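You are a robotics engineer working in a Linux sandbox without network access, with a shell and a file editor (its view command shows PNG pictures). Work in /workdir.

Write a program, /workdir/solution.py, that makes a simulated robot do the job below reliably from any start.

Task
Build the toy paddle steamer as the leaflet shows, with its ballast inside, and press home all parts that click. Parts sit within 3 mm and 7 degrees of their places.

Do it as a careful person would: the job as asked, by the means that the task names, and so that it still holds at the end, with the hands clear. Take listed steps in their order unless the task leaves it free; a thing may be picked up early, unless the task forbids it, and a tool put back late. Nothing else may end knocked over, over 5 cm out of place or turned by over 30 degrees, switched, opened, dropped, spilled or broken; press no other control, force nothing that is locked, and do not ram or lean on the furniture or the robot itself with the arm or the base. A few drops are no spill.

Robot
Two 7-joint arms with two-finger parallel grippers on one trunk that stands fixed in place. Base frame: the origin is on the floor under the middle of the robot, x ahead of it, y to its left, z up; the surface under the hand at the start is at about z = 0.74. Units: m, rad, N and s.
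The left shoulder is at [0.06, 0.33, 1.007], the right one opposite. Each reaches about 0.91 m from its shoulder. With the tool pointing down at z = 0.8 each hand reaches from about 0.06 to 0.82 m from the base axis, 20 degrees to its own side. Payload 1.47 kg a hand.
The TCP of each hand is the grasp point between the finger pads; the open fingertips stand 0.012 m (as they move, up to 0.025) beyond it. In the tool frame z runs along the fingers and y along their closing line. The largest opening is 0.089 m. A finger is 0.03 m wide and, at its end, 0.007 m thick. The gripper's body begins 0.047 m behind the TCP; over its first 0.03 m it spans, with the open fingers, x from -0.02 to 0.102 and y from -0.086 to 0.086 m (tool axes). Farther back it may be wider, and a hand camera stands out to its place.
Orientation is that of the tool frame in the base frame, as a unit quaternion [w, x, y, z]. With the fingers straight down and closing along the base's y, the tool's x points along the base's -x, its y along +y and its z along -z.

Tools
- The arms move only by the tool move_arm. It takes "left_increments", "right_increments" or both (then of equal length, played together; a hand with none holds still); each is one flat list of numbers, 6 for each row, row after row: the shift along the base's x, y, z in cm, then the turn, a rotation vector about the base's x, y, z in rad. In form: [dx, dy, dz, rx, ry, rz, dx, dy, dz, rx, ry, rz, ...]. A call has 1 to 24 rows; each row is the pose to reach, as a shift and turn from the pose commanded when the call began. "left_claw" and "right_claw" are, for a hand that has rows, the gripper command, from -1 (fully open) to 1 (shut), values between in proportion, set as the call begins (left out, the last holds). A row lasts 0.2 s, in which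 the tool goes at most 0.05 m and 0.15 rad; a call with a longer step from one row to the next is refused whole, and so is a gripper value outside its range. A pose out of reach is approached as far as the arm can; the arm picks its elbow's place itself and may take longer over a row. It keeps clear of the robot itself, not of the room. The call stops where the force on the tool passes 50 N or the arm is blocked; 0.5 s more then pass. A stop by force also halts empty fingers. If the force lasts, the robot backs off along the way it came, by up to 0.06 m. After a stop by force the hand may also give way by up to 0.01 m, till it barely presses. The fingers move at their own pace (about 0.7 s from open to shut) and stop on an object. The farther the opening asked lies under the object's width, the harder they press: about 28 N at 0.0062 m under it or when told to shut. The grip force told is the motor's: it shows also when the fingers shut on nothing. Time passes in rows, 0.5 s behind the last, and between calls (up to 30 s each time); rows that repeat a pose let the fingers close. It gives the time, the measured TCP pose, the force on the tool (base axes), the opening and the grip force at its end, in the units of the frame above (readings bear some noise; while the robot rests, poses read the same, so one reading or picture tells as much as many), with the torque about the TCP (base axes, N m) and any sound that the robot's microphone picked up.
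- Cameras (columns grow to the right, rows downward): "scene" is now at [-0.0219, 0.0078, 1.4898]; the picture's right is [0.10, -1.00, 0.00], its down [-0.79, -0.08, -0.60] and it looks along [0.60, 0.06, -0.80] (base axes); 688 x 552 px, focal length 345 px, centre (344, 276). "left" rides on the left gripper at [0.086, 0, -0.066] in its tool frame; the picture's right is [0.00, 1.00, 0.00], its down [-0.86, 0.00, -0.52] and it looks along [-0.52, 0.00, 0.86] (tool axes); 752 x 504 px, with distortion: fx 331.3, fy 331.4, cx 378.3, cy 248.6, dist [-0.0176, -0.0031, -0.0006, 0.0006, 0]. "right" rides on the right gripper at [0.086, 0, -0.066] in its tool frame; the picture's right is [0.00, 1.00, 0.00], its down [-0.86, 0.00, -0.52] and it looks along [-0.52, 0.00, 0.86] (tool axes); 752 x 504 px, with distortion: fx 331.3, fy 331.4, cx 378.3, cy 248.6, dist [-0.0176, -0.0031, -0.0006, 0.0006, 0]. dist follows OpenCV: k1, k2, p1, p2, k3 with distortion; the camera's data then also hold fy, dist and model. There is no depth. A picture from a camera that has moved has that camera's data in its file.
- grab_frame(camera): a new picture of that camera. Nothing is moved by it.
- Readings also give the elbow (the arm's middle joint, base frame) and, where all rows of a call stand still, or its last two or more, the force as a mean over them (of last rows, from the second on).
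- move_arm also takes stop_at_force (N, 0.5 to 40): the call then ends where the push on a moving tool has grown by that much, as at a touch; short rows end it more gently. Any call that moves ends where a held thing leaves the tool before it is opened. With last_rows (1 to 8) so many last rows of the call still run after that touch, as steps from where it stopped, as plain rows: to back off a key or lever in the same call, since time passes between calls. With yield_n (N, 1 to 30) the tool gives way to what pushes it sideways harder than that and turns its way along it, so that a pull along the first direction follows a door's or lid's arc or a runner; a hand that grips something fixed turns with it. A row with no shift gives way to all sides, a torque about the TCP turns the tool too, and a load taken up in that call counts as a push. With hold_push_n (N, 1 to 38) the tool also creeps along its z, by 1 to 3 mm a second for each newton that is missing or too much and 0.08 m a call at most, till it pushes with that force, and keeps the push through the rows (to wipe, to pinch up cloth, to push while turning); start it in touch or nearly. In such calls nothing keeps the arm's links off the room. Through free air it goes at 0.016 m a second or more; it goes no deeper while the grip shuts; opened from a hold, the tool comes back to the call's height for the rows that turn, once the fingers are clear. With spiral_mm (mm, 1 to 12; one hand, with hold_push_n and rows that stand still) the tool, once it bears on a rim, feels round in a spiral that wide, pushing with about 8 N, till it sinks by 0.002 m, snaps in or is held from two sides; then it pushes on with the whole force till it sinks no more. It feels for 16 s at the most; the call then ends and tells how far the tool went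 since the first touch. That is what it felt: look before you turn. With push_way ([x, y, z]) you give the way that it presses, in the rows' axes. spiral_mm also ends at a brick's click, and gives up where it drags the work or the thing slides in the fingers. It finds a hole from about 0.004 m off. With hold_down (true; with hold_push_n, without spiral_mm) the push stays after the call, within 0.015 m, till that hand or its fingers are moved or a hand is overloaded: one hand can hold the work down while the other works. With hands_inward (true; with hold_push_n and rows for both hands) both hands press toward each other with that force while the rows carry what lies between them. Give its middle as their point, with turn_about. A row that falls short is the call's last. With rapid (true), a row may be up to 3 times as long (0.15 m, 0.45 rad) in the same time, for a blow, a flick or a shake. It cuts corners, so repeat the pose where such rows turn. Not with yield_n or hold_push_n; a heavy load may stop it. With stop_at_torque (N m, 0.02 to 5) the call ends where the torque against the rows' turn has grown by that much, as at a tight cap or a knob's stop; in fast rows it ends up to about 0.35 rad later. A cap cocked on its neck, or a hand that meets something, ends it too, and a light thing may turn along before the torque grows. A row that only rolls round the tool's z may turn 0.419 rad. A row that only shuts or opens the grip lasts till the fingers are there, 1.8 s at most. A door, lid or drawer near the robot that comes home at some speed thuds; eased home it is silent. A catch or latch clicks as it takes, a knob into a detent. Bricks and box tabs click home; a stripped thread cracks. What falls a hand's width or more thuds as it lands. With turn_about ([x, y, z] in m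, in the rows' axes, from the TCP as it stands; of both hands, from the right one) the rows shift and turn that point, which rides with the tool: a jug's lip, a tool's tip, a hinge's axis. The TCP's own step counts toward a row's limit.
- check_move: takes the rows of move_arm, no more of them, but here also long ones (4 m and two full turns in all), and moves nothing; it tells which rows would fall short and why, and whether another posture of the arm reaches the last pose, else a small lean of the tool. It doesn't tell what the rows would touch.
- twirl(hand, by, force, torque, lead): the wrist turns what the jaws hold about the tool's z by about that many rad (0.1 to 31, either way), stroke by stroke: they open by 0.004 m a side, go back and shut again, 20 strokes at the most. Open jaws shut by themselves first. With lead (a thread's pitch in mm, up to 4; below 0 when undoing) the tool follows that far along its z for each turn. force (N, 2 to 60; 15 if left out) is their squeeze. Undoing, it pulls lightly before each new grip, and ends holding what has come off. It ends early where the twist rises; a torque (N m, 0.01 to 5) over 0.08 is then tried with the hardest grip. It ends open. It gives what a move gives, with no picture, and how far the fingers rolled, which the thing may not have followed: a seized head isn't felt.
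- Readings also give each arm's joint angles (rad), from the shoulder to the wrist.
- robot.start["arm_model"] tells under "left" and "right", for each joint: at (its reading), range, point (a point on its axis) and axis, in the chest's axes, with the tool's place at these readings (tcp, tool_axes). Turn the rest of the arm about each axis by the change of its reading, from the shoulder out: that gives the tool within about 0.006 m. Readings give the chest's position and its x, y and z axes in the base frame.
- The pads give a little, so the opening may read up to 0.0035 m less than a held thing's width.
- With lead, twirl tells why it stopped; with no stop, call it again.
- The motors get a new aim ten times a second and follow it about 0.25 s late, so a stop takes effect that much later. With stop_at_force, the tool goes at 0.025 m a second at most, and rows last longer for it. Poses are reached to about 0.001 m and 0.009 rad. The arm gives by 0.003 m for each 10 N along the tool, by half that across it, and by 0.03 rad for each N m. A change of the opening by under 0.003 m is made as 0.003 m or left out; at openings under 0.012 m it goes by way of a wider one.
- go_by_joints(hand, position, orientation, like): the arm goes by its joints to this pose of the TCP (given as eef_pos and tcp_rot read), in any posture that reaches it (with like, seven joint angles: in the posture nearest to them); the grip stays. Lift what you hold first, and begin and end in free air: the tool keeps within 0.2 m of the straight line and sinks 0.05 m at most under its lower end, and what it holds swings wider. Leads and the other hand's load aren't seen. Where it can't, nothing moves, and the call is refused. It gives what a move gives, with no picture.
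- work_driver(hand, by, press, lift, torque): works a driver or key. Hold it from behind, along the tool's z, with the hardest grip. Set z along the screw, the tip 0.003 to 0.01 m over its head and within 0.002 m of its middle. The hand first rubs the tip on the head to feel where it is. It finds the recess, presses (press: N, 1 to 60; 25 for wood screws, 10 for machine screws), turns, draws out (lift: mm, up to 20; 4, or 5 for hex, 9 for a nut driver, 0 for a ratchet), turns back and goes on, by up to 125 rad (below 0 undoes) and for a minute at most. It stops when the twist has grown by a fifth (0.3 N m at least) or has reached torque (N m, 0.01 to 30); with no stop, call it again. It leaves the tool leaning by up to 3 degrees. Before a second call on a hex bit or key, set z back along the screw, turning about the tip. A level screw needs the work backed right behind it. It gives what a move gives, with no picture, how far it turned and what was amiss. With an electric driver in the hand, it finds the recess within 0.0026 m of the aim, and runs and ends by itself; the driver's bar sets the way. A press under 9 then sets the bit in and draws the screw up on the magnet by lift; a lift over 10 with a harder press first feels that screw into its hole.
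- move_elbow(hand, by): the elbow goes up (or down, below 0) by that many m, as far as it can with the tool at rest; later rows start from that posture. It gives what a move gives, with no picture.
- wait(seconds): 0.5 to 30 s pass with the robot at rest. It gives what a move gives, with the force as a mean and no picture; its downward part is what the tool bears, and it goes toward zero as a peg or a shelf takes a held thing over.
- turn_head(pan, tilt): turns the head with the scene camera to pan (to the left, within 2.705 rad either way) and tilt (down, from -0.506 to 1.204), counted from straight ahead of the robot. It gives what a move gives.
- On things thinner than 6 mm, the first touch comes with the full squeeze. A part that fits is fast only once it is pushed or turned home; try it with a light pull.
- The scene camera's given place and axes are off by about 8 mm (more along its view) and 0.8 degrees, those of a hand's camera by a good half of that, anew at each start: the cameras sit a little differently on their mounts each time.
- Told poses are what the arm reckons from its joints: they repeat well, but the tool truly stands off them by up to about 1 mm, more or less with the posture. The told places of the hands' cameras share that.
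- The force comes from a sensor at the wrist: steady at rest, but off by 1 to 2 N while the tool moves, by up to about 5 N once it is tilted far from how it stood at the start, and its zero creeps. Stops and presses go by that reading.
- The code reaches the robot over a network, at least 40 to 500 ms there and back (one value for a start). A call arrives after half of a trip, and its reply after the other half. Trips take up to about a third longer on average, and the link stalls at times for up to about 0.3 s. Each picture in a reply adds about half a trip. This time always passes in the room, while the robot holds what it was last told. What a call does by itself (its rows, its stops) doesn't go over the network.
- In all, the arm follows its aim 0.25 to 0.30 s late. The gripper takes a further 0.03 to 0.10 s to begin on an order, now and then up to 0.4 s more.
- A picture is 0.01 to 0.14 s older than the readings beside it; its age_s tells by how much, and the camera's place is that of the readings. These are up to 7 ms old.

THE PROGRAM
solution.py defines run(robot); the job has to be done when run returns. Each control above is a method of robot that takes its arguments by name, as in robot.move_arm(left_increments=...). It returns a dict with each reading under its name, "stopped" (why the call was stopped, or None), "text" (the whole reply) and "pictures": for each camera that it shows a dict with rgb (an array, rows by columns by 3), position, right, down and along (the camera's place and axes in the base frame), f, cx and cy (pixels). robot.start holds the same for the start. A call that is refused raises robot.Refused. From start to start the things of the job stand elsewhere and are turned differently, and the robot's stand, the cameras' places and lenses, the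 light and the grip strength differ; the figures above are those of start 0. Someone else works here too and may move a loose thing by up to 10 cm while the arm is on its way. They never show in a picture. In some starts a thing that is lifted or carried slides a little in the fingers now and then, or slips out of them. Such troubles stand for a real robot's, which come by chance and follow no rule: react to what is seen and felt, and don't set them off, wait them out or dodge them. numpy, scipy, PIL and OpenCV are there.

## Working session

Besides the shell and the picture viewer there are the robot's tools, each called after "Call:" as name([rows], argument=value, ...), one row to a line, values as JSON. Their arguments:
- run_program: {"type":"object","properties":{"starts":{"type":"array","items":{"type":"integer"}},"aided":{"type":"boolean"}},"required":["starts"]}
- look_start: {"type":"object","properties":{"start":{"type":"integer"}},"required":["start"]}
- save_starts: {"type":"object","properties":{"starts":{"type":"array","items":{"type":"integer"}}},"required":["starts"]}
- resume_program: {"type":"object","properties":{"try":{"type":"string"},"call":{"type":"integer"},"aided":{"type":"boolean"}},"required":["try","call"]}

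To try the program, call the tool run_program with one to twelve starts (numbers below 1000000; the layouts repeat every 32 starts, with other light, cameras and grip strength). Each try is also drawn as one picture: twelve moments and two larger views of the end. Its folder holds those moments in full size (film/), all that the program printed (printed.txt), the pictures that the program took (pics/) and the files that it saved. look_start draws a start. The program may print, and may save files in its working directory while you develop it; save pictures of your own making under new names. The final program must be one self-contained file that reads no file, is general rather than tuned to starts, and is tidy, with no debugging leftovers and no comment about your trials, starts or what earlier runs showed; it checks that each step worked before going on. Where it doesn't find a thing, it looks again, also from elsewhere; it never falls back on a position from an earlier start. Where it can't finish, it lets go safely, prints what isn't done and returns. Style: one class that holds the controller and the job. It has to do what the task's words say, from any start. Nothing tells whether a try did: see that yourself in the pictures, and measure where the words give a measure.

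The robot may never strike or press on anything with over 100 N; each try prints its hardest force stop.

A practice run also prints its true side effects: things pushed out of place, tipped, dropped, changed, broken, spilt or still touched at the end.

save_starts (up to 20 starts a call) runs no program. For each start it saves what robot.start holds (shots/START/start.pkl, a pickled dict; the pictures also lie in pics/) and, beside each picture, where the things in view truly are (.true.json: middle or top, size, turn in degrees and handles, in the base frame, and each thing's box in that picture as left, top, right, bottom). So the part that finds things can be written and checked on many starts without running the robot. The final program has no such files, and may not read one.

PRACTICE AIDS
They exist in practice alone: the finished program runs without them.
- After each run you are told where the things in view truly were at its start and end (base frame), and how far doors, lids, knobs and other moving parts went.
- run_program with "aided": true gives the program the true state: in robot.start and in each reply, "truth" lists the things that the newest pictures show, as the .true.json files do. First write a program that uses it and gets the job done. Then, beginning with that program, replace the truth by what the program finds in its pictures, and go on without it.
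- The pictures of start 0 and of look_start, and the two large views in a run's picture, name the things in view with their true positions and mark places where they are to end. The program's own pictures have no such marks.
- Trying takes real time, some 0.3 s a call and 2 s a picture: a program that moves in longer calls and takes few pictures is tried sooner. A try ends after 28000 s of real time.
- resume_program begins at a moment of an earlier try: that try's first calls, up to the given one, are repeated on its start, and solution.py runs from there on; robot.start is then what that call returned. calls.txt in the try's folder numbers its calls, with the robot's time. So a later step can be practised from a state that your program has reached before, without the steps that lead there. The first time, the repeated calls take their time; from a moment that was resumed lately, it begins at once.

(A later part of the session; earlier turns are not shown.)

Call:
run_program(starts=[1,0,2,7], aided=true)

```text
start 1: the program ran to its end; ended at 787 s after 356 calls; force stops 0; side effects: none; picture: runs/008_start1/film.png
truly, at the start (base frame, m): toy hull middle [0.528, 0.067, 0.76], turned -97.0 degrees; ballast block middle [0.666, -0.008, 0.748], turned 82.0 degrees; paddle wheel middle [0.388, 0.227, 0.762], turned -96.0 degrees; funnel band middle [0.517, -0.323, 0.747], turned 19.0 degrees; funnel band middle [0.618, -0.081, 0.747], turned -174.0 degrees; toy mast middle [0.661, -0.324, 0.781], turned -58.0 degrees; life ring middle [0.439, -0.131, 0.744], turned -85.0 degrees; main deck middle [0.701, 0.355, 0.753], turned 18.0 degrees; long cabin middle [0.49, 0.35, 0.755], turned -138.0 degrees; sun deck middle [0.462, 0.47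, 0.752], turned -23.0 degrees; wheelhouse middle [0.62, 0.238, 0.753], turned 89.0 degrees; wheelhouse roof middle [0.63, -0.139, 0.747], turned 108.0 degrees; toy funnel middle [0.405, 0.065, 0.75], turned -3.0 degrees; toy barrel middle [0.55, -0.14, 0.749], turned 102.0 degrees; toy funnel middle [0.443, -0.339, 0.75], turned -143.0 degrees; toy barrel middle [0.445, -0.061, 0.749], turned 95.0 degrees
truly, at the end (base frame, m): toy hull middle [0.499, 0.093, 0.76], turned -88.0 degrees; paddle wheel middle [0.492, 0.21, 0.77], turned -87.0 degrees; funnel band middle [0.517, -0.323, 0.747], turned 19.0 degrees; funnel band middle [0.618, -0.081, 0.747], turned -174.0 degrees; toy mast middle [0.661, -0.324, 0.781], turned -58.0 degrees; life ring middle [0.439, -0.131, 0.744], turned -85.0 degrees; main deck middle [0.5, 0.069, 0.782], turned -88.0 degrees; long cabin middle [0.498, 0.115, 0.794], turned 92.0 degrees; sun deck middle [0.498, 0.115, 0.814], turned -87.0 degrees; wheelhouse middle [0.62, 0.238, 0.753], turned 89.0 degrees; wheelhouse roof middle [0.63, -0.139, 0.747], turned 108.0 degrees; toy funnel middle [0.521, -0.216, 0.75], turned -14.0 degrees; toy barrel middle [0.55, -0.14, 0.749], turned 102.0 degrees; toy funnel middle [0.496, 0.152, 0.838], turned 153.0 degrees; toy barrel middle [0.445, -0.061, 0.749], turned 95.0 degrees; mast lamp middle [0.383, -0.062, 0.749], turned 70.0 degrees
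Setback: the boat is not where it was.
Setback: the boat is not where it was.
Setback: the boat is not where it was.
Setback: the boat is not where it was.
Setback: the boat is not where it was.
Setback: there is no way to fit the fore funnel.
Giving up: there is no way to fit the fore funnel.

start 0: the program ran to its end; ended at 1097 s after 430 calls; force stops 0; side effects: steamer funnel is still touched; picture: runs/008_start0/film.png
truly, at the start (base frame, m): toy hull middle [0.56, 0.038, 0.76], turned -95.0 degrees; ballast block middle [0.562, 0.28, 0.748], turned -125.0 degrees; paddle wheel middle [0.43, 0.291, 0.762], turned -73.0 degrees; funnel band middle [0.382, -0.078, 0.747], turned -102.0 degrees; funnel band middle [0.596, -0.212, 0.747], turned -72.0 degrees; toy mast middle [0.699, -0.317, 0.781], turned -65.0 degrees; life ring middle [0.661, -0.219, 0.744], turned 84.0 degrees; main deck middle [0.769, 0.44, 0.753], turned -4.0 degrees; long cabin middle [0.51, 0.52, 0.755], turned 21.0 degrees; sun deck middle [0.405, 0.46, 0.752], turned -85.0 degrees; wheelhouse middle [0.684, 0.255, 0.753], turned 125.0 degrees; wheelhouse roof middle [0.673, 0.079, 0.747], turned -127.0 degrees; toy funnel middle [0.454, 0.143, 0.75], turned -154.0 degrees; toy barrel middle [0.482, -0.318, 0.749], turned -175.0 degrees; toy funnel middle [0.414, -0.375, 0.75], turned -157.0 degrees; toy barrel middle [0.702, -0.047, 0.749], turned 122.0 degrees
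truly, at the end (base frame, m): toy hull middle [0.534, 0.039, 0.76], turned -82.0 degrees; paddle wheel middle [0.519, 0.154, 0.77], turned -82.0 degrees; funnel band middle [0.382, -0.078, 0.747], turned -102.0 degrees; funnel band middle [0.596, -0.212, 0.747], turned -72.0 degrees; toy mast middle [0.699, -0.317, 0.781], turned -65.0 degrees; life ring middle [0.661, -0.219, 0.744], turned 84.0 degrees; main deck middle [0.537, 0.015, 0.782], turned -82.0 degrees; long cabin middle [0.531, 0.06, 0.794], turned -82.0 degrees; sun deck middle [0.531, 0.06, 0.813], turned -82.0 degrees; wheelhouse middle [0.684, 0.255, 0.753], turned 125.0 degrees; wheelhouse roof middle [0.673, 0.079, 0.747], turned -127.0 degrees; toy funnel middle [0.546, 0.082, 0.885], turned 70.0 degrees; toy barrel middle [0.482, -0.318, 0.749], turned -175.0 degrees; toy funnel middle [0.414, -0.375, 0.75], turned -157.0 degrees; toy barrel middle [0.702, -0.047, 0.749], turned 122.0 degrees; mast lamp middle [0.463, 0.03, 0.749], turned 60.0 degrees
Setback: there is no way to fit the main deck.
Setback: the boat is not where it was.
Setback: the boat is not where it was.
Setback: the boat is not where it was.
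Giving up: row 11 steps farther than a row can; nothing moved.

start 2: the program ran to its end; ended at 639 s after 309 calls; force stops 0; side effects: steamer band is still touched; picture: runs/008_start2/film.png
truly, at the start (base frame, m): toy hull middle [0.595, 0.121, 0.76], turned -70.0 degrees; ballast block middle [0.472, 0.232, 0.748], turned -96.0 degrees; paddle wheel middle [0.526, 0.359, 0.762], turned -65.0 degrees; funnel band middle [0.413, 0.134, 0.747], turned -124.0 degrees; funnel band middle [0.545, -0.048, 0.747], turned 173.0 degrees; toy mast middle [0.551, -0.288, 0.781], turned -125.0 degrees; life ring middle [0.672, -0.155, 0.744], turned 88.0 degrees; main deck middle [0.752, 0.21, 0.753], turned -92.0 degrees; long cabin middle [0.583, 0.529, 0.755], turned 120.0 degrees; sun deck middle [0.454, 0.472, 0.752], turned 79.0 degrees; wheelhouse middle [0.401, -0.169, 0.753], turned 43.0 degrees; wheelhouse roof middle [0.733, -0.138, 0.747], turned -30.0 degrees; toy funnel middle [0.532, -0.126, 0.75], turned -169.0 degrees; toy barrel middle [0.63, -0.103, 0.749], turned 35.0 degrees; toy funnel middle [0.784, 0.055, 0.75], turned 131.0 degrees; toy barrel middle [0.465, -0.194, 0.749], turned 72.0 degrees
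truly, at the end (base frame, m): toy hull middle [0.599, 0.12, 0.76], turned -70.0 degrees; paddle wheel middle [0.56, 0.229, 0.77], turned -70.0 degrees; funnel band middle [0.412, 0.135, 0.747], turned -69.0 degrees; funnel band middle [0.587, 0.137, 1.436], turned -129.0 degrees; toy mast middle [0.551, -0.288, 0.781], turned -125.0 degrees; life ring middle [0.672, -0.155, 0.744], turned 88.0 degrees; main deck middle [0.607, 0.098, 0.782], turned -70.0 degrees; long cabin middle [0.592, 0.141, 0.794], turned 110.0 degrees; sun deck middle [0.592, 0.141, 0.813], turned -70.0 degrees; wheelhouse middle [0.401, -0.169, 0.753], turned 43.0 degrees; wheelhouse roof middle [0.733, -0.138, 0.747], turned -30.0 degrees; toy funnel middle [0.579, 0.176, 0.836], turned 110.0 degrees; toy barrel middle [0.63, -0.103, 0.749], turned 35.0 degrees; toy funnel middle [0.589, 0.148, 0.836], turned -115.0 degrees; toy barrel middle [0.465, -0.194, 0.749], turned 72.0 degrees; mast lamp middle [0.409, 0.182, 0.749], turned -58.0 degrees
Setback: the fingers missed the funnel.
solution.py:860: RuntimeWarning: invalid value encountered in arccos
  np.arccos((forearm * along).sum(-1)), mirror * angle_about(along, crank, pose[..., :3, 0])]
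Setback: the boat is not where it was.
Setback: the boat is not where it was.
Setback: the boat is not where it was.
Giving up: row 9 steps farther than a row can; nothing moved.

start 7: the program ran to its end; ended at 1694 s after 637 calls; force stops 0; side effects: none; picture: runs/008_start7/film.png
truly, at the start (base frame, m): toy hull middle [0.708, 0.151, 0.76], turned -4.0 degrees; ballast block middle [0.637, 0.034, 0.748], turned -167.0 degrees; paddle wheel middle [0.557, 0.324, 0.762], turned -99.0 degrees; funnel band middle [0.628, -0.308, 0.747], turned -130.0 degrees; funnel band middle [0.534, -0.273, 0.747], turned 120.0 degrees; toy mast middle [0.778, -0.304, 0.781], turned -102.0 degrees; life ring middle [0.677, -0.235, 0.744], turned 88.0 degrees; main deck middle [0.736, 0.28, 0.753], turned -14.0 degrees; long cabin middle [0.616, 0.46, 0.755], turned -111.0 degrees; sun deck middle [0.5, 0.149, 0.752], turned -36.0 degrees; wheelhouse middle [0.457, 0.289, 0.753], turned -31.0 degrees; wheelhouse roof middle [0.575, -0.173, 0.747], turned 173.0 degrees; toy funnel middle [0.567, -0.066, 0.75], turned -141.0 degrees; toy barrel middle [0.73, -0.044, 0.749], turned 161.0 degrees; toy funnel middle [0.677, -0.172, 0.75], turned 65.0 degrees; toy barrel middle [0.786, 0.029, 0.749], turned -133.0 degrees
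truly, at the end (base frame, m): toy hull middle [0.62, 0.118, 0.76], turned 45.0 degrees; ballast block middle [0.626, 0.123, 0.752], turned -135.0 degrees; paddle wheel middle [0.539, 0.035, 0.77], turned -135.0 degrees; funnel band middle [0.628, -0.308, 0.747], turned -130.0 degrees; funnel band middle [0.534, -0.273, 0.747], turned 120.0 degrees; toy mast middle [0.778, -0.304, 0.781], turned -102.0 degrees; life ring middle [0.677, -0.235, 0.744], turned 88.0 degrees; main deck middle [0.715, 0.246, 0.769], turned -4.0 degrees; long cabin middle [0.616, 0.46, 0.755], turned -111.0 degrees; sun deck middle [0.5, 0.149, 0.752], turned -36.0 degrees; wheelhouse middle [0.457, 0.289, 0.753], turned -31.0 degrees; wheelhouse roof middle [0.575, -0.173, 0.747], turned 173.0 degrees; toy funnel middle [0.567, -0.066, 0.75], turned -141.0 degrees; toy funnel middle [0.677, -0.172, 0.75], turned 65.0 degrees; mast lamp middle [0.446, -0.102, 0.749], turned -175.0 degrees; mast holder middle [0.778, -0.304, 0.749], turned -102.0 degrees
Setback: the deck has slipped out of the fingers.
Setback: there is no way to fit the main deck.
Setback: there is no way to fit the main deck.
Setback: there is no way to fit the main deck.
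Setback: there is no way to fit the main deck.
Setback: there is no way to fit the main deck.
Giving up: there is no way to fit the main deck.
```

```bash
cd /workdir && cat runs/008_start1/log.txt
```

```text
  boat [-0. -0. -0. -0.  0. -0.] 0.81
errors [-3.8 -2.2  3.3 -6.2 -2.4 -0.5 -0.  -0.3 -1.2  0.6] [-4.7 -1.2 -6.8 -0.3 -8.7  6.4  1.1 -0.3 -0.4 -0.3]
  things deck:0.82 sun deck:0.81 wheel:0.69 cabin:0.86 wheelhouse:0.89 roof:0.78 ring:0.73 lamp:0.80 funnel:0.75 funnel:0.77 mast:0.78 ballast:0.74 band:0.82 band:0.73 barrel:0.84 barrel:0.64 missing {} hull [525.4  43.7] -97 reach [545.]
== [51] ballast -> ballast right cost 2.5 w50 tilt 0/0 at [667.  -8.] clock 136.4 real 162
  picked [-0.3 -1.3  0.9] score 0.56 open 0.0 [ 0.2  1.1 -0.2  1.1  0.7]
  held [-2.8  0.1  2.5 -0.1 -4.3  0.1] 0.76 other 0.92 [-2.8  2.5 -4.3]
  boat [-0.6 -0.9 -0.1  0.   0.  -0. ] 0.91
  [66] F4 stop [ 0.6  0.3  3.9 -0.1  0.   0.2] f [0.1 0.  0. ] open 0.0 [ 0.2  1.7 -0.3  0.8  1. ]
  held [-0.1  0.  -0.   0.   0.  -0. ] 0.83 other 0.62 [-0.3  0.3 -0.1]
  boat [-0.  -0.3 -0.1  0.  -0.1  0. ] 0.84
  [73] F4 stop [ 0.2 -0.2  4.1  0.2  0.1 -0.2] f [ 0.1  0.  -0.1] open 0.0 [ 0.2  1.7 -0.3  0.8  1. ]
      [74] move_arm stopped in row 2 (right hand): it sank and bears again, or is held from two sides; the commanded pose is now the measured one 
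      [74] spiral: stopped in row 2 (right hand): it sank and bears again, or is held from two sides; the commanded pose is now the measured one
  boat [-2.6 -2.5 -0.1 -0.   0.   0.2] 0.84
  seated [-0.4  0.2  0.6 -0.1 -1.3  0.2] 0.90 no click
== [77] wheel -> paddle wheel left cost 1.2 w54 tilt 0/0 at [388. 227.] clock 191.1 real 223
  picked [-0.2  1.   0.3] score 0.88 open -0.1 [ 0.2  2.7  0.   0.6 -1.4]
  held [ 0.3  0.4  0.3 -0.1  0.2  0. ] 0.88 other 0.85 [-0.   0.7  0.5]
  boat [ 0.5  1.   0.6  0.  -0.1  0.1] 0.88
  [91] F4 free [-0.   0.   0.5  0.3  0.1  0.1] f [ 0.3 -0.2 -0.7] open -0.1 [ 0.1  2.1 -0.1  0.7 -1.3]
  boat [0.1 0.  0.  0.  0.1 0.1] 0.91
  seated [-0.  -0.5 -3.3  1.8 -0.1 -0. ] 0.52 no click
== [94] deck -> main deck left cost 2.6 w40 tilt 0/0 at [701. 356.] clock 223.5 real 262
  picked [ 0.3 -0.3 -0. ] score 0.90 open -0.1 [-0.   1.5  0.   0.9  0.3]
  held [-0.9  0.2  5.5 -0.   0.1 -0. ] 0.19 other 0.66 [-0.9  5.5  0.1]
  boat [-0.1  0.2 -0.  -0.1 -0.  -0. ] 0.87
  [108] F4 stop [ 0.5 -0.3  1.9  0.2 -0.1  0.1] f [ 0.3 -0.3  0.1] open -0.1 [ 0.4  1.9 -0.2  0.8 -1. ]
  [109] F10 stop [ 0.6 -0.3  1.9  0.2 -0.1  0.1] f [ 0.1 -0.3  0.5] open -0.1 
      [110] move_arm  snap
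  [110] F20 free [ 0.7 -0.4  0.6  0.2 -0.1  0.1] f [-4.8  3.  16.4] open -0.1 
  boat [0.6 0.1 0.4 0.1 0.  0. ] 0.79
  seated [ 0.  -0.1  0.3  0.1 -0.2 -0.1] 0.82 CLICK
== [113] cabin -> long cabin left cost 1.4 w47.2 tilt 20/20 at [491. 350.] clock 262.4 real 310
  picked [ 0.1  0.  -0. ] score 0.97 open -0.3 [0.1 2.1 0.2 1.  0.5]
  held [-1.   0.4 -0.5 -0.1 -0.3 -0.1] 0.92 other 0.85 [-1.1 -0.4 -0.3]
  boat [-0.1 -0.2  0.1 -0.1  0.   0. ] 0.72
  [128] F4 stop [ 0.3 -0.2  1.6 -0.1 -0.1  0.1] f [0.2 0.  0.8] open -0.3 [ 0.5  1.8 -0.6  1.1 -0.7]
  [129] F10 stop [ 0.3 -0.5  1.4  0.2 -0.2  0.1] f [-0.1  0.   0.8] open -0.3 
  [130] F20 free [ 0.9 -0.8  1.1  0.1 -0.1  0. ] f [-5.   3.6 18.5] open -0.3 
      [131] move_arm  snap
  [131] F30 free [ 2.1 -1.9 -0.6  0.6 -0.3  0. ] f [-10.7   8.1  40.2] open -0.3 
  boat [0.1 2.4 0.1 0.2 0.  0.1] 0.82
  seated [ 0.1 -0.1  0.1  0.  -0.1 -0.2] 0.96 CLICK
== [134] sun deck -> sun deck left cost 1.6 w54 tilt 0/0 at [462. 470.] clock 307.6 real 369
  picked [-0.2 -0.4 -0. ] score 0.82 open -0.4 [-0.   2.4  0.   0.5 -0.7]
  held [-0.4  0.3 -0.  -0.1 -0.1 -0. ] 0.82 other 0.77 [-0.5  0.2 -0.2]
  boat [ 0.1 -0.2  0.1  0.  -0.1 -0.3] 0.85
  [148] F4 stop [ 0.4 -0.5  1.5 -0.1 -0.1 -0.2] f [ 0.3 -0.1  0.1] open -0.4 [ 0.4  2.  -0.2  0.8 -1.1]
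  [149] F10 stop [ 0.6 -0.2  1.4 -0.1 -0.1 -0.2] f [ 0.1 -0.3  0.5] open -0.4 
  [150] F20 free [ 1.1 -0.5  1.2 -0.2 -0.2 -0.1] f [-5.6  3.1 17.6] open -0.4 
  [151] F30 free [ 2.7 -2.5 -4.3 -0.2 -0.7 -0.4] f [-9.1  4.3 31.2] open -0.4 
  [152] F40 free [  4.   -3.8 -23.1  -0.3  -0.7  -0.4] f [-4.4  0.4 28. ] open 2.3 
  boat [ 0.8  0.4  0.4 -0.1  0.1  0.7] 0.63
  seated [-0.  -0.3  0.9  0.2 -0.   0.1] 0.88 no click
== [155] funnel -> aft funnel right cost 4.2 w21.1 tilt 20/70 at [ 443. -339.] clock 353.9 real 438
  picked [ 0.1 -0.1 -0.1] score 0.74 open -0.5 [-0.3  2.7  1.   0.3 -1.6]
  held [ 0.4  0.2 -0.1 -0.  -0.1 -0. ] 0.86 other 0.82 [ 0.4  0.  -0.6]
  boat [-1.4  1.4 -0.9  0.1 -0.2  0.3] 0.54
  [170] F4 stop [ 0.3  0.6 13.3 -0.2 -0.1 -0.3] f [0.6 0.1 1.6] open -0.5 [-1.3  1.2  0.1  1.1 -1.4]
  held [-0.  -0.  -0.1 -0.  -0.1  0.1] 0.78 other 0.73 [-0.1  0.1 -0.2]
  boat [-0.1  0.5  0.3 -0.  -0.1 -0.1] 0.56
  [177] F4 stop [ 0.1 -0.1 12.9 -0.3 -0.4  0. ] f [0.3 0.1 1.4] open -0.5 [-1.3  1.3  0.1  1.1 -1.4]
      [178] move_arm stopped in row 2 (right hand): it sank and bears again, or is held from two sides; the commanded pose is now the measured one snap
      [178] spiral: stopped in row 2 (right hand): it sank and bears again, or is held from two sides; the commanded pose is now the measured one
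  boat [-1.  -1.7  0.4  0.1  0.1  0.4] 0.51
  seated [ 0.2 -0.1  0.1  0.3  0.7  0. ] 0.55 CLICK
== [181] funnel -> (90, 0) right cost 6.0 w21.1 tilt 10/10 at [404.  65.] clock 405.3 real 510
  picked [-0.4 -1.5  0.8] score 0.87 open -0.5 [ 0.5  2.1 -0.6  0.6  1.4]
  held [ 0.8 -0.2 -1.   0.  -1.4 -0. ] 0.76 other 0.90 [ 0.8 -1.  -1.4]
  [195] F3 stop [-0.2  0.4  1.9  0.  -0.4 -0. ] f [ 0.1 -0.4  0.8] open -0.8 [ 0.9  2.3 -0.5  0.5 -0.8]
== [197] funnel -> fore funnel left cost 4.0 w21.1 tilt 20/70 at [ 515. -215.] clock 441.6 real 547
  picked [1.1 1.2 0.2] score 0.88 open -0.8 [ 0.5  1.3 -0.1  0.8 -1. ]
  held [ 0.5  0.5  0.2 -0.  -0.2 -0.1] 0.77 other 0.74 [ 0.7  0.2 -0.5]
  boat [ 0.  -0.  -1.3 -0.2  0.2  0. ] 0.41
Setback: the boat is not where it was.
  held [-0.1 -0.3 -1.2 -0.   0.8  0.1] 0.75 other 0.77 [-0.1 -1.2  0.8]
  [216] F3 stop [ 0.1 -0.3  2.7 -0.2 -0.1  0.1] f [ 0.7 -0.8 -0.5] open -0.8 [ 0.5  1.3 -0.2  0.8 -1. ]
  boat [ 1.5 -2.2  1.4  0.1 -0.  -0.6] 0.75
  things wheelhouse:0.00 roof:0.94 ring:0.74 lamp:0.92 funnel:0.84 mast:0.00 band:0.80 band:0.79 barrel:0.91 barrel:0.96 missing {} hull [523.3  41.8] -96 reach [543.1]
== [228] funnel -> fore funnel left cost 4.0 w21.1 tilt 20/70 at [ 519. -216.] clock 507.7 real 620
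  picked [1.  0.7 0.2] score 0.84 open -0.5 [ 0.5  1.2 -0.2  0.8 -1. ]
  held [ 0.2  0.4  0.1  0.  -0.1 -0.2] 0.69 other 0.69 [-2.7  3.  -2.8]
  boat [ 0.  -0.  -1.4 -0.1  0.  -0. ] 0.39
Setback: the boat is not where it was.
  held [-0.5 -0.2 -0.4 -0.  -0.   0. ] 0.72 other 0.71 [-0.5 -0.9  0.8]
  [246] F3 stop [ 0.3  0.2  2.3 -0.  -0.2 -0. ] f [ 0.6 -0.8 -0.6] open -0.5 [ 0.6  1.2 -0.2  0.8 -1. ]
  boat [ 0.4 -6.6  3.4 -0.1 -0.  -0.2] 0.65
  things wheelhouse:0.00 roof:0.93 ring:0.76 lamp:0.86 funnel:0.84 mast:0.00 band:0.84 band:0.81 barrel:0.78 barrel:0.95 missing {} hull [523.7  35.2] -96 reach [540.5]
== [258] funnel -> fore funnel left cost 4.0 w21.1 tilt 20/70 at [ 518. -216.] clock 569.5 real 688
  picked [ 1.3  1.4 -0.1] score 0.85 open -0.5 [ 0.6  1.2 -0.2  0.8 -1. ]
  held [ 0.1  0.7  0.4  0.  -0.5 -0.2] 0.75 other 0.76 [ 0.1  0.4 -0.5]
  boat [ 0.   0.  -3.4  0.1  0.  -0. ] 0.1
Setback: the boat is not where it was.
  held [ 0.1 -0.1 -0.1  0.   0.1 -0. ] 0.78 other 0.77 [ 0.5 -0.9  1.4]
  [277] F3 stop [-0.3 -0.3  1.9  0.1  0.  -0.1] f [ 0.8 -0.5 -0.6] open -0.5 [ 0.6  1.2 -0.3  0.8 -0.9]
  boat [ 0. -0.  0. -0.  0. -0.] 0.07
  things wheelhouse:0.00 roof:0.93 ring:0.66 lamp:0.88 funnel:0.81 mast:0.00 band:0.84 band:0.83 barrel:0.83 barrel:0.95 missing {} hull [523.7  35.2] -96 reach [543.1]
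== [289] funnel -> fore funnel left cost 5.0 w21.1 tilt 30/62 at [ 521. -217.] clock 634.6 real 758
  picked [1.1 0.8 0.2] score 0.85 open -0.8 [ 0.6  1.4 -0.1  0.6 -1.1]
  held [ 0.2  0.2  0.1  0.  -0.3 -0.1] 0.85 other 0.82 [-0.4  0.7 -0.9]
  boat [ 0.  0.  0.  0. -0. -0.] 0.03
Setback: the boat is not where it was.
  held [ 0.5  0.  -0.8  0.   1.4 -0. ] 0.74 other 0.78 [ 0.5 -0.8  1.4]
  [310] F3 stop [ 0.3  0.1  3.  -0.3  0.  -0.1] f [ 1.2 -1.  -0.5] open -0.8 [ 0.6  1.4 -0.1  0.6 -1.1]
  boat [ 0.   0.   0.   0.  -0.  -0.1] 0.07
  things wheelhouse:0.00 roof:0.87 ring:0.73 lamp:0.85 funnel:0.81 mast:0.00 band:0.78 band:0.71 barrel:0.72 barrel:0.81 missing {} hull [523.7  35.2] -97 reach [552.4]
== [322] funnel -> fore funnel left cost 5.2 w21.1 tilt 30/68 at [ 521. -217.] clock 706.6 real 839
  picked [0.6 0.8 0. ] score 0.86 open -0.8 [ 0.6  1.4 -0.1  0.6 -1.1]
  held [-0.4  0.2 -0.2  0.  -0.3 -0. ] 0.68 other 0.66 [-0.9  0.2 -0.3]
  boat [ 0.  -0.   0.  -0.  -0.  -0.2] None
Setback: the boat is not where it was.
  held [ 0.1 -0.1 -0.   0.   0.3 -0. ] 0.78 other 0.72 [ 0.4 -0.4  1.4]
  [342] F3 stop [-0.2  0.6  2.2 -0.1 -0.3 -0.5] f [ 1.1 -1.1 -0.9] open -0.8 [ 0.6  1.4 -0.   0.6 -1.2]
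  boat [ 0.   0.   0.   0.  -0.  -0.3] None
  things wheelhouse:0.00 roof:0.93 ring:0.00 lamp:0.00 funnel:0.00 mast:0.00 band:0.81 band:0.87 barrel:0.00 barrel:0.00 missing {} hull [523.7  35.2] -98 reach [558.9]
Setback: there is no way to fit the fore funnel.
Giving up: there is no way to fit the fore funnel.
end 356 786.8 928 done 7
```

```bash
cd /workdir && cat runs/008_start2/log.txt
```

```text
  boat [-0. -0. -0. -0.  0.  0.] 0.84
errors [  2.3   1.4 -10.1   9.9  -0.8  -4.7   0.7  -0.2  -0.6  -0.4] [-0.8 -1.1  2.6  5.1 -3.9  5.1  5.5 -0.5 -0.6  1. ]
  things deck:0.86 sun deck:0.64 wheel:0.68 cabin:0.86 wheelhouse:0.76 roof:0.86 ring:0.78 lamp:0.85 funnel:0.81 funnel:0.81 mast:0.86 ballast:0.68 band:0.83 band:0.77 barrel:0.82 barrel:0.70 missing {} hull [603.   99.7] -70 reach [644.2]
== [50] ballast -> ballast left cost 2.2 w50 tilt 0/0 at [471. 232.] clock 128.0 real 237
  picked [ 0.5  0.2 -0.2] score 0.85 open 0.0 [ 0.2  2.4 -0.1  0.6  0.2]
  held [-1.4 -0.1  0.5  0.  -4.1 -0. ] 0.82 other 0.88 [-1.4  0.5 -4.1]
  boat [ 0.3 -0.1  0.2 -0.1 -0.   0.1] 0.92
  [66] F4 stop [ 0.   0.5  7.2  0.  -0.1 -0.2] f [0.3 0.  0.4] open 0.0 [ 0.2  1.8 -0.2  0.7  0.9]
  held [ 0.2 -0.1  0.1  0.1 -0.  -0.1] 0.89 other 0.86 [-0.9  1.1 -0.5]
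  boat [ 0.   0.3 -0.1  0.   0.  -0.1] 0.92
  [73] F4 stop [ 0.2 -0.5  5.6  0.   0.  -0.1] f [ 0.4 -0.2  0.2] open 0.0 [ 0.1  1.8 -0.2  0.7  0.9]
      [74] move_arm stopped in row 2 (left hand): it sank and bears again, or is held from two sides; the commanded pose is now the measured one 
      [74] spiral: stopped in row 2 (left hand): it sank and bears again, or is held from two sides; the commanded pose is now the measured one
  boat [-1.6  0.7 -0.1  0.1 -0.   0.1] 0.9
  seated [-0.  -0.2  0.2 -0.2  0.4 -0.1] 0.94 no click
== [77] wheel -> paddle wheel left cost 1.2 w54 tilt 0/0 at [526. 360.] clock 178.0 real 294
  picked [ 0.2 -0.3  0.1] score 0.79 open 0.0 [-0.   2.2  0.   0.7 -1.2]
  held [-0.7 -0.2  0.5  0.1  0.3  0. ] 0.87 other 0.89 [-0.7  0.5  0.3]
  boat [-0.1  0.3  0.2  0.   0.   0. ] 0.81
  [91] F4 free [-0.   0.   0.   0.1 -0.1  0.2] f [-0.2 -0.4 -0.2] open 0.0 [ 0.1  2.1 -0.1  0.7 -1. ]
  boat [ 0.4 -0.6 -0.1 -0.  -0.1 -0. ] 0.82
  seated [-0.  -0.2 -1.8  0.7  0.2 -0. ] 0.57 no click
== [94] deck -> main deck left cost 3.3 w40 tilt 0/0 at [752. 210.] clock 207.6 real 331
  picked [ 0.5 -0.2  0. ] score 0.81 open 0.0 [ 0.2  0.9 -0.2  1.2 -1.4]
  held [ 0.4 -0.2  0.   0.  -0.3 -0.1] 0.75 other 0.71 [ 0.5  0.  -0.3]
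  boat [-0.3 -0.   0.1 -0.  -0.  -0. ] 0.96
  [108] F4 stop [ 0.1 -0.3  2.2  0.1  0.1 -0.2] f [0.2 0.1 0.8] open 0.0 [ 0.2  1.8 -0.1  0.8 -0.8]
  [109] F10 free [ 0.6 -0.6  2.   0.2  0.1 -0.1] f [-1.7  0.8  9.7] open 0.0 
      [110] move_arm  snap
  [110] F20 free [ 0.9 -0.8  0.9  0.2 -0.  -0.2] f [-9.1  4.4 25.3] open 0.0 
  boat [ 0.6  0.   0.6  0.  -0.  -0.2] 0.77
  seated [ 0.  -0.1  0.4  0.2  0.1  0. ] 0.72 CLICK
== [113] cabin -> long cabin left cost 1.5 w47.2 tilt 20/20 at [582. 530.] clock 245.2 real 377
  picked [ 0.6 -0.5 -0. ] score 0.92 open 0.1 [-0.1  1.8 -0.4  0.9 -1.1]
  held [-0.6 -0.3 -0.1  0.1 -0.3  0. ] 0.85 other 0.79 [-0.8  0.  -0.4]
  boat [-0.2 -0.1  0.1  0.  -0.   0. ] 0.73
  [127] F4 stop [ 0.4  0.2  1.4 -0.  -0.   0. ] f [0.2 0.1 0.4] open -0.5 [ 0.1  1.5 -0.3  1.2 -0.6]
  [128] F10 stop [ 0.6  0.1  1.4 -0.  -0.   0. ] f [-0.2  0.   0.5] open -0.5 
  [129] F20 free [ 1.2 -0.2  1.1  0.1 -0.1  0.1] f [-6.6  3.7 18.1] open -0.5 
      [130] move_arm  snap
  [130] F30 free [ 2.9 -1.4 -0.8 -0.  -0.2 -0. ] f [-13.    5.2  38.5] open -0.5 
  boat [ 0.   0.  -1.1 -0.1 -0.   0. ] 0.37
  seated [ 1.5 -0.   0.9  0.1  1.4  0.2] 0.76 CLICK
== [133] sun deck -> sun deck left cost 1.7 w54 tilt 10/10 at [453. 473.] clock 286.6 real 432
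  picked [ 0.4 -0.6  0.1] score 0.82 open 0.0 [-0.2  2.3  0.3  0.7  0.7]
  held [-1.6 -0.5 -0.2  0.  -0.   0.2] 0.85 other 0.86 [-1.6 -0.2 -0. ]
  boat [ 2.5 -0.8  1.1  0.1  0.1  0.1] 0.78
  [148] F4 stop [ 0.4  0.   1.5  0.   0.  -0.4] f [-0.6  0.2  0.4] open 0.0 [ 0.2  1.7 -0.3  1.1 -0.7]
  [149] F10 stop [ 0.6 -0.1  1.4  0.   0.  -0.4] f [-0.7  0.5  0.9] open 0.0 
  [150] F20 free [ 1.3 -0.5  1.3 -0.  -0.1 -0.2] f [-6.6  3.5 17.2] open 0.0 
      [151] move_arm  snap
  [151] F30 free [ 2.8 -1.9 -3.3 -0.1 -0.4 -0.4] f [-10.2   4.1  31.2] open 0.0 
  boat [ 2.6 -1.   0.1 -0.2 -0.1 -0.2] 0.84
  seated [-0.   0.   0.4  0.1  0.1  0. ] 0.88 CLICK
== [154] funnel -> aft funnel left cost 3.3 w21.1 tilt 20/70 at [ 532. -125.] clock 328.7 real 489
Setback: the fingers missed the funnel.
  boat [-0.8 -0.3 -0.   0.1 -0.   0.3] 0.83
  things wheelhouse:0.88 roof:0.77 ring:0.79 lamp:0.72 funnel:0.00 mast:0.85 band:0.93 band:0.80 barrel:0.84 barrel:0.83 funnel:0.87 missing {} hull [606.4  98.1] -70 reach [648.]
== [172] funnel -> aft funnel right cost 3.1 w21.1 tilt 10/80 at [485. -58.] clock 369.0 real 527
  picked [ 0.3 -0.1 -0.1] score 0.93 open -0.6 [ 0.4  2.  -0.5  0.8 -0.9]
  held [-0.4 -0.1 -2.1  0.  -0.   0.1] 0.74 other 0.88 [-0.4 -2.1 -0. ]
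  boat [ 0.1  0.1 -0.2  0.1 -0.  -0. ] 0.78
  [188] F4 stop [-0.2  0.2 10.5  0.   0.1  0.1] f [-0.3  0.5  0. ] open -0.6 [-0.2  1.  -1.2  1.4  2.2]
  held [ 0.2 -0.1  0.1 -0.  -0.  -0. ] 0.51 other 0.50 [-4.1  3.2 -1.1]
  boat [-0.1 -0.   0.1  0.1 -0.1  0. ] 0.76
  [195] F4 stop [ 0.4  0.8  2.2  0.   0.1 -0.1] f [-0.4  0.6  1.1] open -0.6 [-0.3  1.  -1.2  1.3  2.2]
  [196] F10 free [ 0.3  0.4  1.7  0.  -0.5 -0.1] f [-0.9  0.8  8. ] open -0.6 
      [197] move_arm  snap
  [197] F20 free [ 0.7  1.1  0.6 -0.1 -0.9 -0.4] f [-4.9 -2.7 18.9] open -0.6 
  boat [ 0.4  0.  -0.1 -0.1  0.2 -0.4] 0.79
  seated [-0.   0.1  0.   0.2  0.1 -0. ] 0.92 CLICK
== [200] funnel -> fore funnel left cost 4.6 w21.1 tilt 30/60 at [784.  56.] clock 422.6 real 601
  picked [0.  0.3 0.1] score 0.76 open -0.3 [ 0.3  1.2  0.1  0.5 -0.7]
  held [-0.4 -0.1  1.7  0.  -0.7  0. ] 0.78 other 0.80 [-0.4  1.7 -0.7]
  boat [ 0.5 -0.3  0.2 -0.2  0.   0.1] 0.63
  [216] F4 stop [ 0.2  0.7 10.8  0.2 -0.3  0.1] f [0.3 0.7 0.9] open -0.3 [-0.3  1.7 -0.8  1.3 -0.9]
  held [-0.1 -0.  -0.2  0.  -0.1 -0. ] 0.89 other 0.83 [-0.  -0.4 -0.2]
  boat [ 0.4  0.2 -0.4 -0.1 -0.   0.1] 0.56
  [223] F4 stop [ 0.6 -0.   2.3 -0.2 -0.1 -0.2] f [0.5 0.3 2. ] open -0.3 [-0.3  1.7 -0.8  1.3 -0.8]
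      [224] move_arm  snap
  [224] F10 free [ 0.6  0.2  1.1  0.2 -0.4 -0. ] f [-0.9  0.7 10.3] open -0.3 
  boat [-0.  -0.  -0.7  0.2 -0.1 -0. ] 0.32
  seated [-0.   0.2 -7.9 -0.4  0.1 -0. ] 0.34 CLICK
== [227] band -> fore band left cost 1.1 w23.6 tilt 0/0 at [412. 134.] clock 473.2 real 666
  picked [0.8 0.4 0. ] score 0.87 open -0.4 [ 0.4  2.5 -0.1  0.5  0.1]
  held [-0.2 -0.2 -0.2  0.   0.1  0. ] 0.79 other 0.76 [-0.2 -0.3 -0.6]
  boat [ 0.  0.  0.  0.  0. -0.] 0.42
Setback: the boat is not where it was.
  held [ 0.5  0.3  0.4  0.  -1.8  0. ] 0.45 other 0.65 [ 0.5  0.4 -1.8]
  [246] F3 stop [ 0.2  0.4  1.8 -0.2 -0.   0.1] f [-0.1 -0.2  0.4] open -0.4 [ 0.6  2.5 -0.3  0.5 -2.5]
  boat [ 0.  -0.   0.  -0.  -0.  -0.1] 0.16
  boat [-0.  -0.  -0.  -0.   0.  -0.2] 0.11
  things wheelhouse:0.00 roof:0.00 ring:0.00 lamp:0.90 mast:0.70 band:0.86 band:0.72 barrel:0.00 barrel:0.93 missing {} hull [607.1  98.2] -71 reach [651.7]
== [259] band -> fore band left cost 0.9 w23.6 tilt 0/0 at [413. 136.] clock 536.3 real 733
  picked [-0. -0.  0.] score 0.88 open -0.4 [ 0.5  2.5 -0.1  0.5  0.1]
  held [-0.1 -0.2 -0.1  0.   0.1  0. ] 0.84 other 0.76 [-0.3 -0.1 -0.6]
  boat [ 0.   0.   0.   0.  -0.  -0.4] 0.16
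Setback: the boat is not where it was.
  held [-0.6  0.3  1.5 -0.  -2.6 -0. ] 0.51 other 0.67 [-0.6  1.5 -2.6]
  [277] F3 stop [ 0.3 -0.   1.2 -0.2  0.2 -0.1] f [-0.1 -0.2  0.5] open -0.4 [ 0.7  2.5 -0.3  0.5 -2.5]
  boat [-0.  -0.   0.   0.   0.  -0.8] None
  things wheelhouse:0.00 roof:0.00 ring:0.00 lamp:0.91 mast:0.85 band:0.88 band:0.72 barrel:0.00 barrel:0.87 missing {} hull [607.1  98.2] -73 reach [662.7]
== [290] band -> aft band left cost 3.8 w23.6 tilt 60/0 at [545. -47.] clock 600.0 real 800
  picked [-0.4  0.5 -0. ] score 0.68 open -0.4 [ 0.6  1.4 -1.4  1.7  2.4]
  held [-0.7 -0.2 -0.3 -0.   0.1  0. ] 0.91 other 0.86 [-1.3  0.5  1. ]
  boat [ 0.  -0.   0.  -0.   0.  -1.6] 0.0
Setback: the boat is not where it was.
      [307] move_arm REFUSED row 9 steps farther than a row can; nothing moved
Giving up: row 9 steps farther than a row can; nothing moved.
      [309] move_arm REFUSED row 8 steps farther than a row can; nothing moved
Traceback (most recent call last):
  File "solution.py", line 1676, in run
    try: S.build()
         ~~~~~~~^^
  File "solution.py", line 1586, in build
    self.let_go()
    ~~~~~~~~~~~^^
  File "solution.py", line 1555, in let_go
    self.set_down(held.part.pose, rest_of(held.part))
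    ~~~~~~~~~~~~~^^^^^^^^^^^^^^^^^^^^^^^^^^^^^^^^^^^^
  File "solution.py", line 1638, in g
    try: r = f(S, *a, **k)
             ~^^^^^^^^^^^^
  File "solution.py", line 1448, in set_down
    self.travel(hand, shift(z=20) @ goal @ inv(held.in_tool))
    ~~~~~~~~~~~^^^^^^^^^^^^^^^^^^^^^^^^^^^^^^^^^^^^^^^^^^^^^^
  File "solution.py", line 1232, in travel
    if not self.follow(hand, rows):
           ~~~~~~~~~~~^^^^^^^^^^^^
  File "solution.py", line 1190, in follow
    self.note(self.robot.move_arm(**{f"{hand}_increments": rows.ravel().tolist()}, **options))
              ~~~~~~~~~~~~~~~~~~~^^^^^^^^^^^^^^^^^^^^^^^^^^^^^^^^^^^^^^^^^^^^^^^^^^^^^^^^^^^^
  File "solution.py", line 1625, in call
    try: r = getattr(s.r, name)(**a)
             ~~~~~~~~~~~~~~~~~~^^^^^
Refused: row 8 steps farther than a row can; nothing moved

end 309 638.4 844 done 8
```

```bash
cd /workdir && cut -c1-200 runs/008_start0/log.txt | head -120
```

```text
  boat [-0.   0.   0.   0.   0.1 -0. ] 0.79
  boat [-0.1 -0.  -0.1 -0.  -0.  -0. ] 0.83
  boat [-0.1  0.   0.5 -0.2  0.  -0. ] 0.85
errors [-5.6 -3.7 -0.7  2.1  2.2 -4.7 -1.1 -1.3  0.2 -0.5] [ 1.2 -1.4 -5.  -4.6 -4.   0.3  1.  -1.1 -0.3 -0.4]
  things sun deck:0.85 wheel:0.73 cabin:0.96 roof:0.94 ring:0.80 lamp:0.95 funnel:0.74 funnel:0.67 mast:0.83 band:0.75 band:0.76 barrel:0.80 wheelhouse:0.80 ballast:0.69 barrel:0.72 missing {'deck': 1
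== [147] ballast -> ballast left cost 2.2 w50 tilt 0/0 at [562. 280.] clock 391.9 real 415
  picked [ 0.1 -0.3 -0.2] score 0.63 open 0.0 [ 0.2  2.1 -0.1  0.7 -0.4]
  held [-2.1 -0.   1.5  0.  -3.9  0. ] 0.62 other 0.80 [-2.1  1.5 -3.9]
  boat [-0.4  0.7 -0.6  0.2 -0.1 -0.1] 0.93
  [162] F4 stop [ 0.2 -0.4  4.9  0.1 -0.   0. ] f [0.  0.4 0. ] open 0.0 [ 0.1  1.8 -0.2  0.7  0.6]
  held [-1.3  0.   1.1  0.  -0.3 -0. ] 0.71 other 0.73 [-1.3  1.1 -0.3]
  boat [ 0.3 -0.1  0.1 -0.   0.   0. ] 0.92
  [169] F4 stop [ 0.1  0.   3.6 -0.  -0.1 -0.1] f [-0.1  0.5  0.4] open 0.0 [ 0.1  1.8 -0.2  0.7  0.6]
      [170] spiral: head pan, tilt: [0.096, 0.925]
  boat [-0.8 -3.8 -0.3  0.  -0.  -0. ] 0.87
  seated [-0.2 -0.   0.4 -0.3 -0.2 -0.5] 0.82 no click
== [173] wheel -> paddle wheel left cost 1.2 w54 tilt 0/0 at [430. 290.] clock 460.5 real 501
  picked [ 0.1  0.4 -0.1] score 0.80 open 0.0 [-0.1  2.6 -0.   0.6 -1.1]
  held [-0.1  0.2  0.2 -0.1  0.2  0.1] 0.83 other 0.77 [-0.1  0.3  0.3]
  boat [ 0.5 -0.2  0.1 -0.  -0.   0.1] 0.86
  [187] F4 stop [ 0.2  3.1  2.6  0.2 -0.3  0.8] f [-0.1  0.1  0.7] open 0.0 [ 0.   2.  -0.   0.7 -1.3]
  boat [0.7 1.9 0.3 0.  0.  0.4] 0.86
  seated [ 0.8  0.2  0.5 -3.2  0.4  0.1] 0.74 no click
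Setback: there is no way to fit the main deck.
  boat [-0.3  0.2 -0.5 -0.1 -0.  -0.1] 0.78
  boat [ 0.3 -0.2  0.5  0.1  0.   0. ] 0.8
  boat [-0.  -0.   0.2 -0.2  0.   0. ] 0.81
  things sun deck:0.83 cabin:0.97 roof:0.96 ring:0.77 lamp:0.97 funnel:0.73 funnel:0.69 mast:0.85 band:0.76 band:0.79 barrel:0.85 wheelhouse:0.79 barrel:0.74 deck:0.51 missing {} hull [558.1  11.4] -9
== [276] deck -> main deck left cost 3.1 w40 tilt 0/0 at [769. 439.] clock 701.0 real 728
  picked [-0.6  0.8 -1. ] score 0.86 open 0.0 [-0.1  0.9  0.1  1.2 -0.3]
  held [-0.2 -0.3  0.1  0.3 -0.1 -0.1] 0.54 other 0.51 [-0.9  1.  -0.3]
  boat [-0.1  0.4 -0.6  0.1 -0.1  0. ] 0.94
  [290] F4 stop [ 0.3  0.2  2.7  0.1 -0.1  0.1] f [-0.2  0.1  0.7] open 0.0 [ 0.3  1.7 -0.2  0.9 -1. ]
  [291] F10 stop [ 0.4 -0.1  2.6  0.1 -0.1  0.1] f [-0.6  0.3  1.1] open 0.0 
  [292] F20 free [ 1.2 -0.6  2.2  0.1 -0.1  0.1] f [-4.8  3.3 16.5] open 0.0 
      [293] move_arm  snap
  [293] F30 free [ 3.  -1.9 -0.2 -0.5 -0.6  0.1] f [-10.8   7.8  34. ] open 0.0 
  boat [-1.4  2.1  0.7  0.   0.   0. ] 0.69
  seated [ 0.  -0.   0.2  0.1 -0.2 -0.1] 0.77 CLICK
== [296] cabin -> long cabin left cost 1.4 w47.2 tilt 20/20 at [510. 519.] clock 753.0 real 788
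  picked [-0.3  0.3  0.1] score 0.71 open -0.0 [-0.1  1.8  0.1  1.2 -0.1]
  held [ 0.5 -0.   0.   0.1  0.1  0.1] 0.79 other 0.74 [ 0.7 -0.1  0.1]
  boat [ 0.   0.2  0.1 -0.1 -0.  -0. ] 0.68
  [310] F4 stop [ 0.2  0.2  1.4 -0.   0.1 -0.2] f [-0.4  0.1  0.4] open -0.0 [ 0.3  1.6 -0.5  1.2 -0.7]
  [311] F10 stop [ 0.4 -0.2  1.4 -0.   0.1 -0.2] f [-0.3  0.2  0.9] open -0.0 
  [312] F20 free [ 0.8 -0.6  1.3 -0.1 -0.  -0. ] f [-4.7  3.3 17.3] open -0.0 
      [313] move_arm  snap
  [313] F30 free [ 2.1 -1.9 -1.5  0.2 -0.2 -0.2] f [-10.3   6.9  35.6] open -0.0 
  boat [-0.9  1.9  0.1  0.1  0.1  0.3] 0.69
  seated [ 0.2 -0.   0.2  0.1 -0.  -0.3] 0.96 CLICK
== [316] sun deck -> sun deck left cost 2.5 w54 tilt 10/10 at [405. 460.] clock 802.3 real 848
  picked [ 0.4  0.4 -0. ] score 0.94 open 0.0 [-0.2  2.6 -0.4  0.5 -1.5]
  held [ 0.1  0.1  0.4 -0.1  0.1 -0.2] 0.70 other 0.68 [-0.1  0.5  0.1]
  boat [-0.  -0.5 -0.   0.1 -0.1 -0.4] 0.81
  [330] F4 stop [ 0.3  0.2  1.2 -0.3 -0.1 -0. ] f [0.  0.3 0.3] open 0.0 [ 0.2  1.7 -0.3  1.  -0.9]
  [331] F10 stop [ 0.4  0.   1.2 -0.3 -0.1 -0. ] f [-0.6  0.6  0.9] open 0.0 
  [332] F20 free [ 0.8 -0.4  0.9 -0.1 -0.1 -0. ] f [-5.7  4.6 17.1] open 0.0 
      [333] move_arm  snap
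  [333] F30 free [ 2.7 -2.1 -3.  -0.3 -0.6 -0. ] f [-9.8  5.8 31.4] open 0.0 
  boat [ 2.5 -1.6 -0.2 -0.1  0.1  0.4] 0.82
  seated [-0.2  0.5  0.7  1.7  0.6  0.3] 0.60 CLICK
== [336] funnel -> aft funnel right cost 3.7 w21.1 tilt 20/70 at [454. 143.] clock 851.0 real 911
  picked [ 0.3 -0.3 -0.4] score 0.79 open -0.3 [ 0.2  1.9 -0.7  0.4  1. ]
  held [ 0.3 -0.3  0.3  0.  -0.2  0. ] 0.80 other 0.78 [-0.7  1.5 -1.3]
  boat [ 0.   0.  -0.5 -0.  -0.1 -0. ] 0.3
Setback: the boat is not where it was.
  held [-0.1  0.4 -0.1 -0.  -0.2  0. ] 0.72 other 0.70 [-0.5  0.5 -1. ]
  [356] F3 stop [ 0.2 -0.2  2.  -0.  -0.2 -0.2] f [-0.6  0.2  0.4] open -0.3 [ 0.1  1.9 -0.7  0.4  1. ]
  boat [-0.1 -1.   2.8 -0.1  0.4  0.2] 0.5
  things roof:0.88 ring:0.00 lamp:0.93 funnel:0.84 funnel:0.00 mast:0.00 band:0.80 band:0.73 barrel:0.00 wheelhouse:0.73 barrel:0.00 missing {} hull [558.  13.] -94 reach [561.]
== [369] funnel -> aft funnel left cost 3.8 w21.1 tilt 20/71 at [455. 140.] clock 930.4 real 1000
  picked [ 0.2  0.3 -0.1] score 0.76 open -0.7 [ 0.5  2.5 -0.9  0.5  1.8]
  held [ 0.  -0.3  0.2  0.   0.2 -0. ] 0.68 other 0.66 [-1.6  1.9 -0.6]
  boat [ 0.  -0.  -2.8  0.1 -0.4 -0.3] 0.1
Setback: the boat is not where it was.
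  held [ 0.1  0.5 -0.  -0.  -0.1 -0.1] 0.71 other 0.68 [-3.3  3.4 -3.3]
  [386] F3 stop [-0.1 -0.4  2.   0.1  0.2 -0.3] f [-0.2  0.4  0.8] open -0.7 [ 0.4  2.5 -1.   0.4  1.8]
  boat [ 0.   0.  -0.  -0.   0.  -0.6] 0.06
  things roof:0.76 ring:0.00 lamp:0.93 funnel:0.85 funnel:0.00 mast:0.00 band:0.71 band:0.77 barrel:0.00 wheelhouse:0.73 barrel:0.00 missing {} hull [558.  13.] -96 reach [561.3]
== [397] funnel -> (90, 0) right cost 7.0 w21.1 tilt 0/0 at [455. 140.] clock 1001.9 real 1089
  picked [ 0.7 -0.3 -0.2] score 0.80 open -1.1 [ 0.4  1.5 -0.3  0.9  0.6]
  held [-0.1 -0.2 -0.1 -0.   0.   0. ] 0.91 other 0.86 [-0.3 -0.  -0. ]
  [410] F3 stop [-0.2 -0.1  2.1  0.2 -0.  -0.2] f [0.3 0.2 0.1] open -1.1 [ 0.2  1.2 -0.2  1.   0.4]
== [412] funnel -> aft funnel left cost 5.3 w21.1 tilt 60/44 at [ 695. -125.] clock 1051.3 real 1143
  picked [-0.4 -0.  -0.1] score 0.95 open -0.7 [ 0.1  1.3 -1.8  0.7  2.1]
  held [-1.9 -0.2  2.1 -0.1  0.2  0.1] 0.77 other 0.80 [-1.9  2.1  0.2]
  boat [ 0.   0.   0.  -0.   0.  -1.2] 0.05
Setback: the boat is not where it was.
      [428] move_arm REFUSED row 11 steps farther than a row can; nothing moved
Giving up: row 11 steps farther than a row can; nothing moved.
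      [430] move_arm REFUSED row 11 steps farther than a row can; nothing moved
Traceback (most recent call last):
  File "solution.py", line 1676, in run
    try: S.build()
         ~~~~~~~^^
  File "solution.py", line 1586, in build
    self.let_go()
    ~~~~~~~~~~~^^
  File "solution.py", line 1555, in let_go
    self.set_down(held.part.pose, rest_of(held.part))
    ~~~~~~~~~~~~~^^^^^^^^^^^^^^^^^^^^^^^^^^^^^^^^^^^^
  File "solution.py", line 1638, in g
    try: r = f(S, *a, **k)
             ~^^^^^^^^^^^^
  File "solution.py", line 1448, in set_down
    self.travel(hand, shift(z=20) @ goal @ inv(held.in_tool))
    ~~~~~~~~~~~^^^^^^^^^^^^^^^^^^^^^^^^^^^^^^^^^^^^^^^^^^^^^^
  File "solution.py", line 1232, in travel
    if not self.follow(hand, rows):
           ~~~~~~~~~~~^^^^^^^^^^^^
  File "solution.py", line 1190, in follow
    self.note(self.robot.move_arm(**{f"{hand}_increments": rows.ravel().tolist()}, **options))
              ~~~~~~~~~~~~~~~~~~~^^^^^^^^^^^^^^^^^^^^^^^^^^^^^^^^^^^^^^^^^^^^^^^^^^^^^^^^^^^^
  File "solution.py", line 1625, in call
    try: r = getattr(s.r, name)(**a)
             ~~~~~~~~~~~~~~~~~~^^^^^
```

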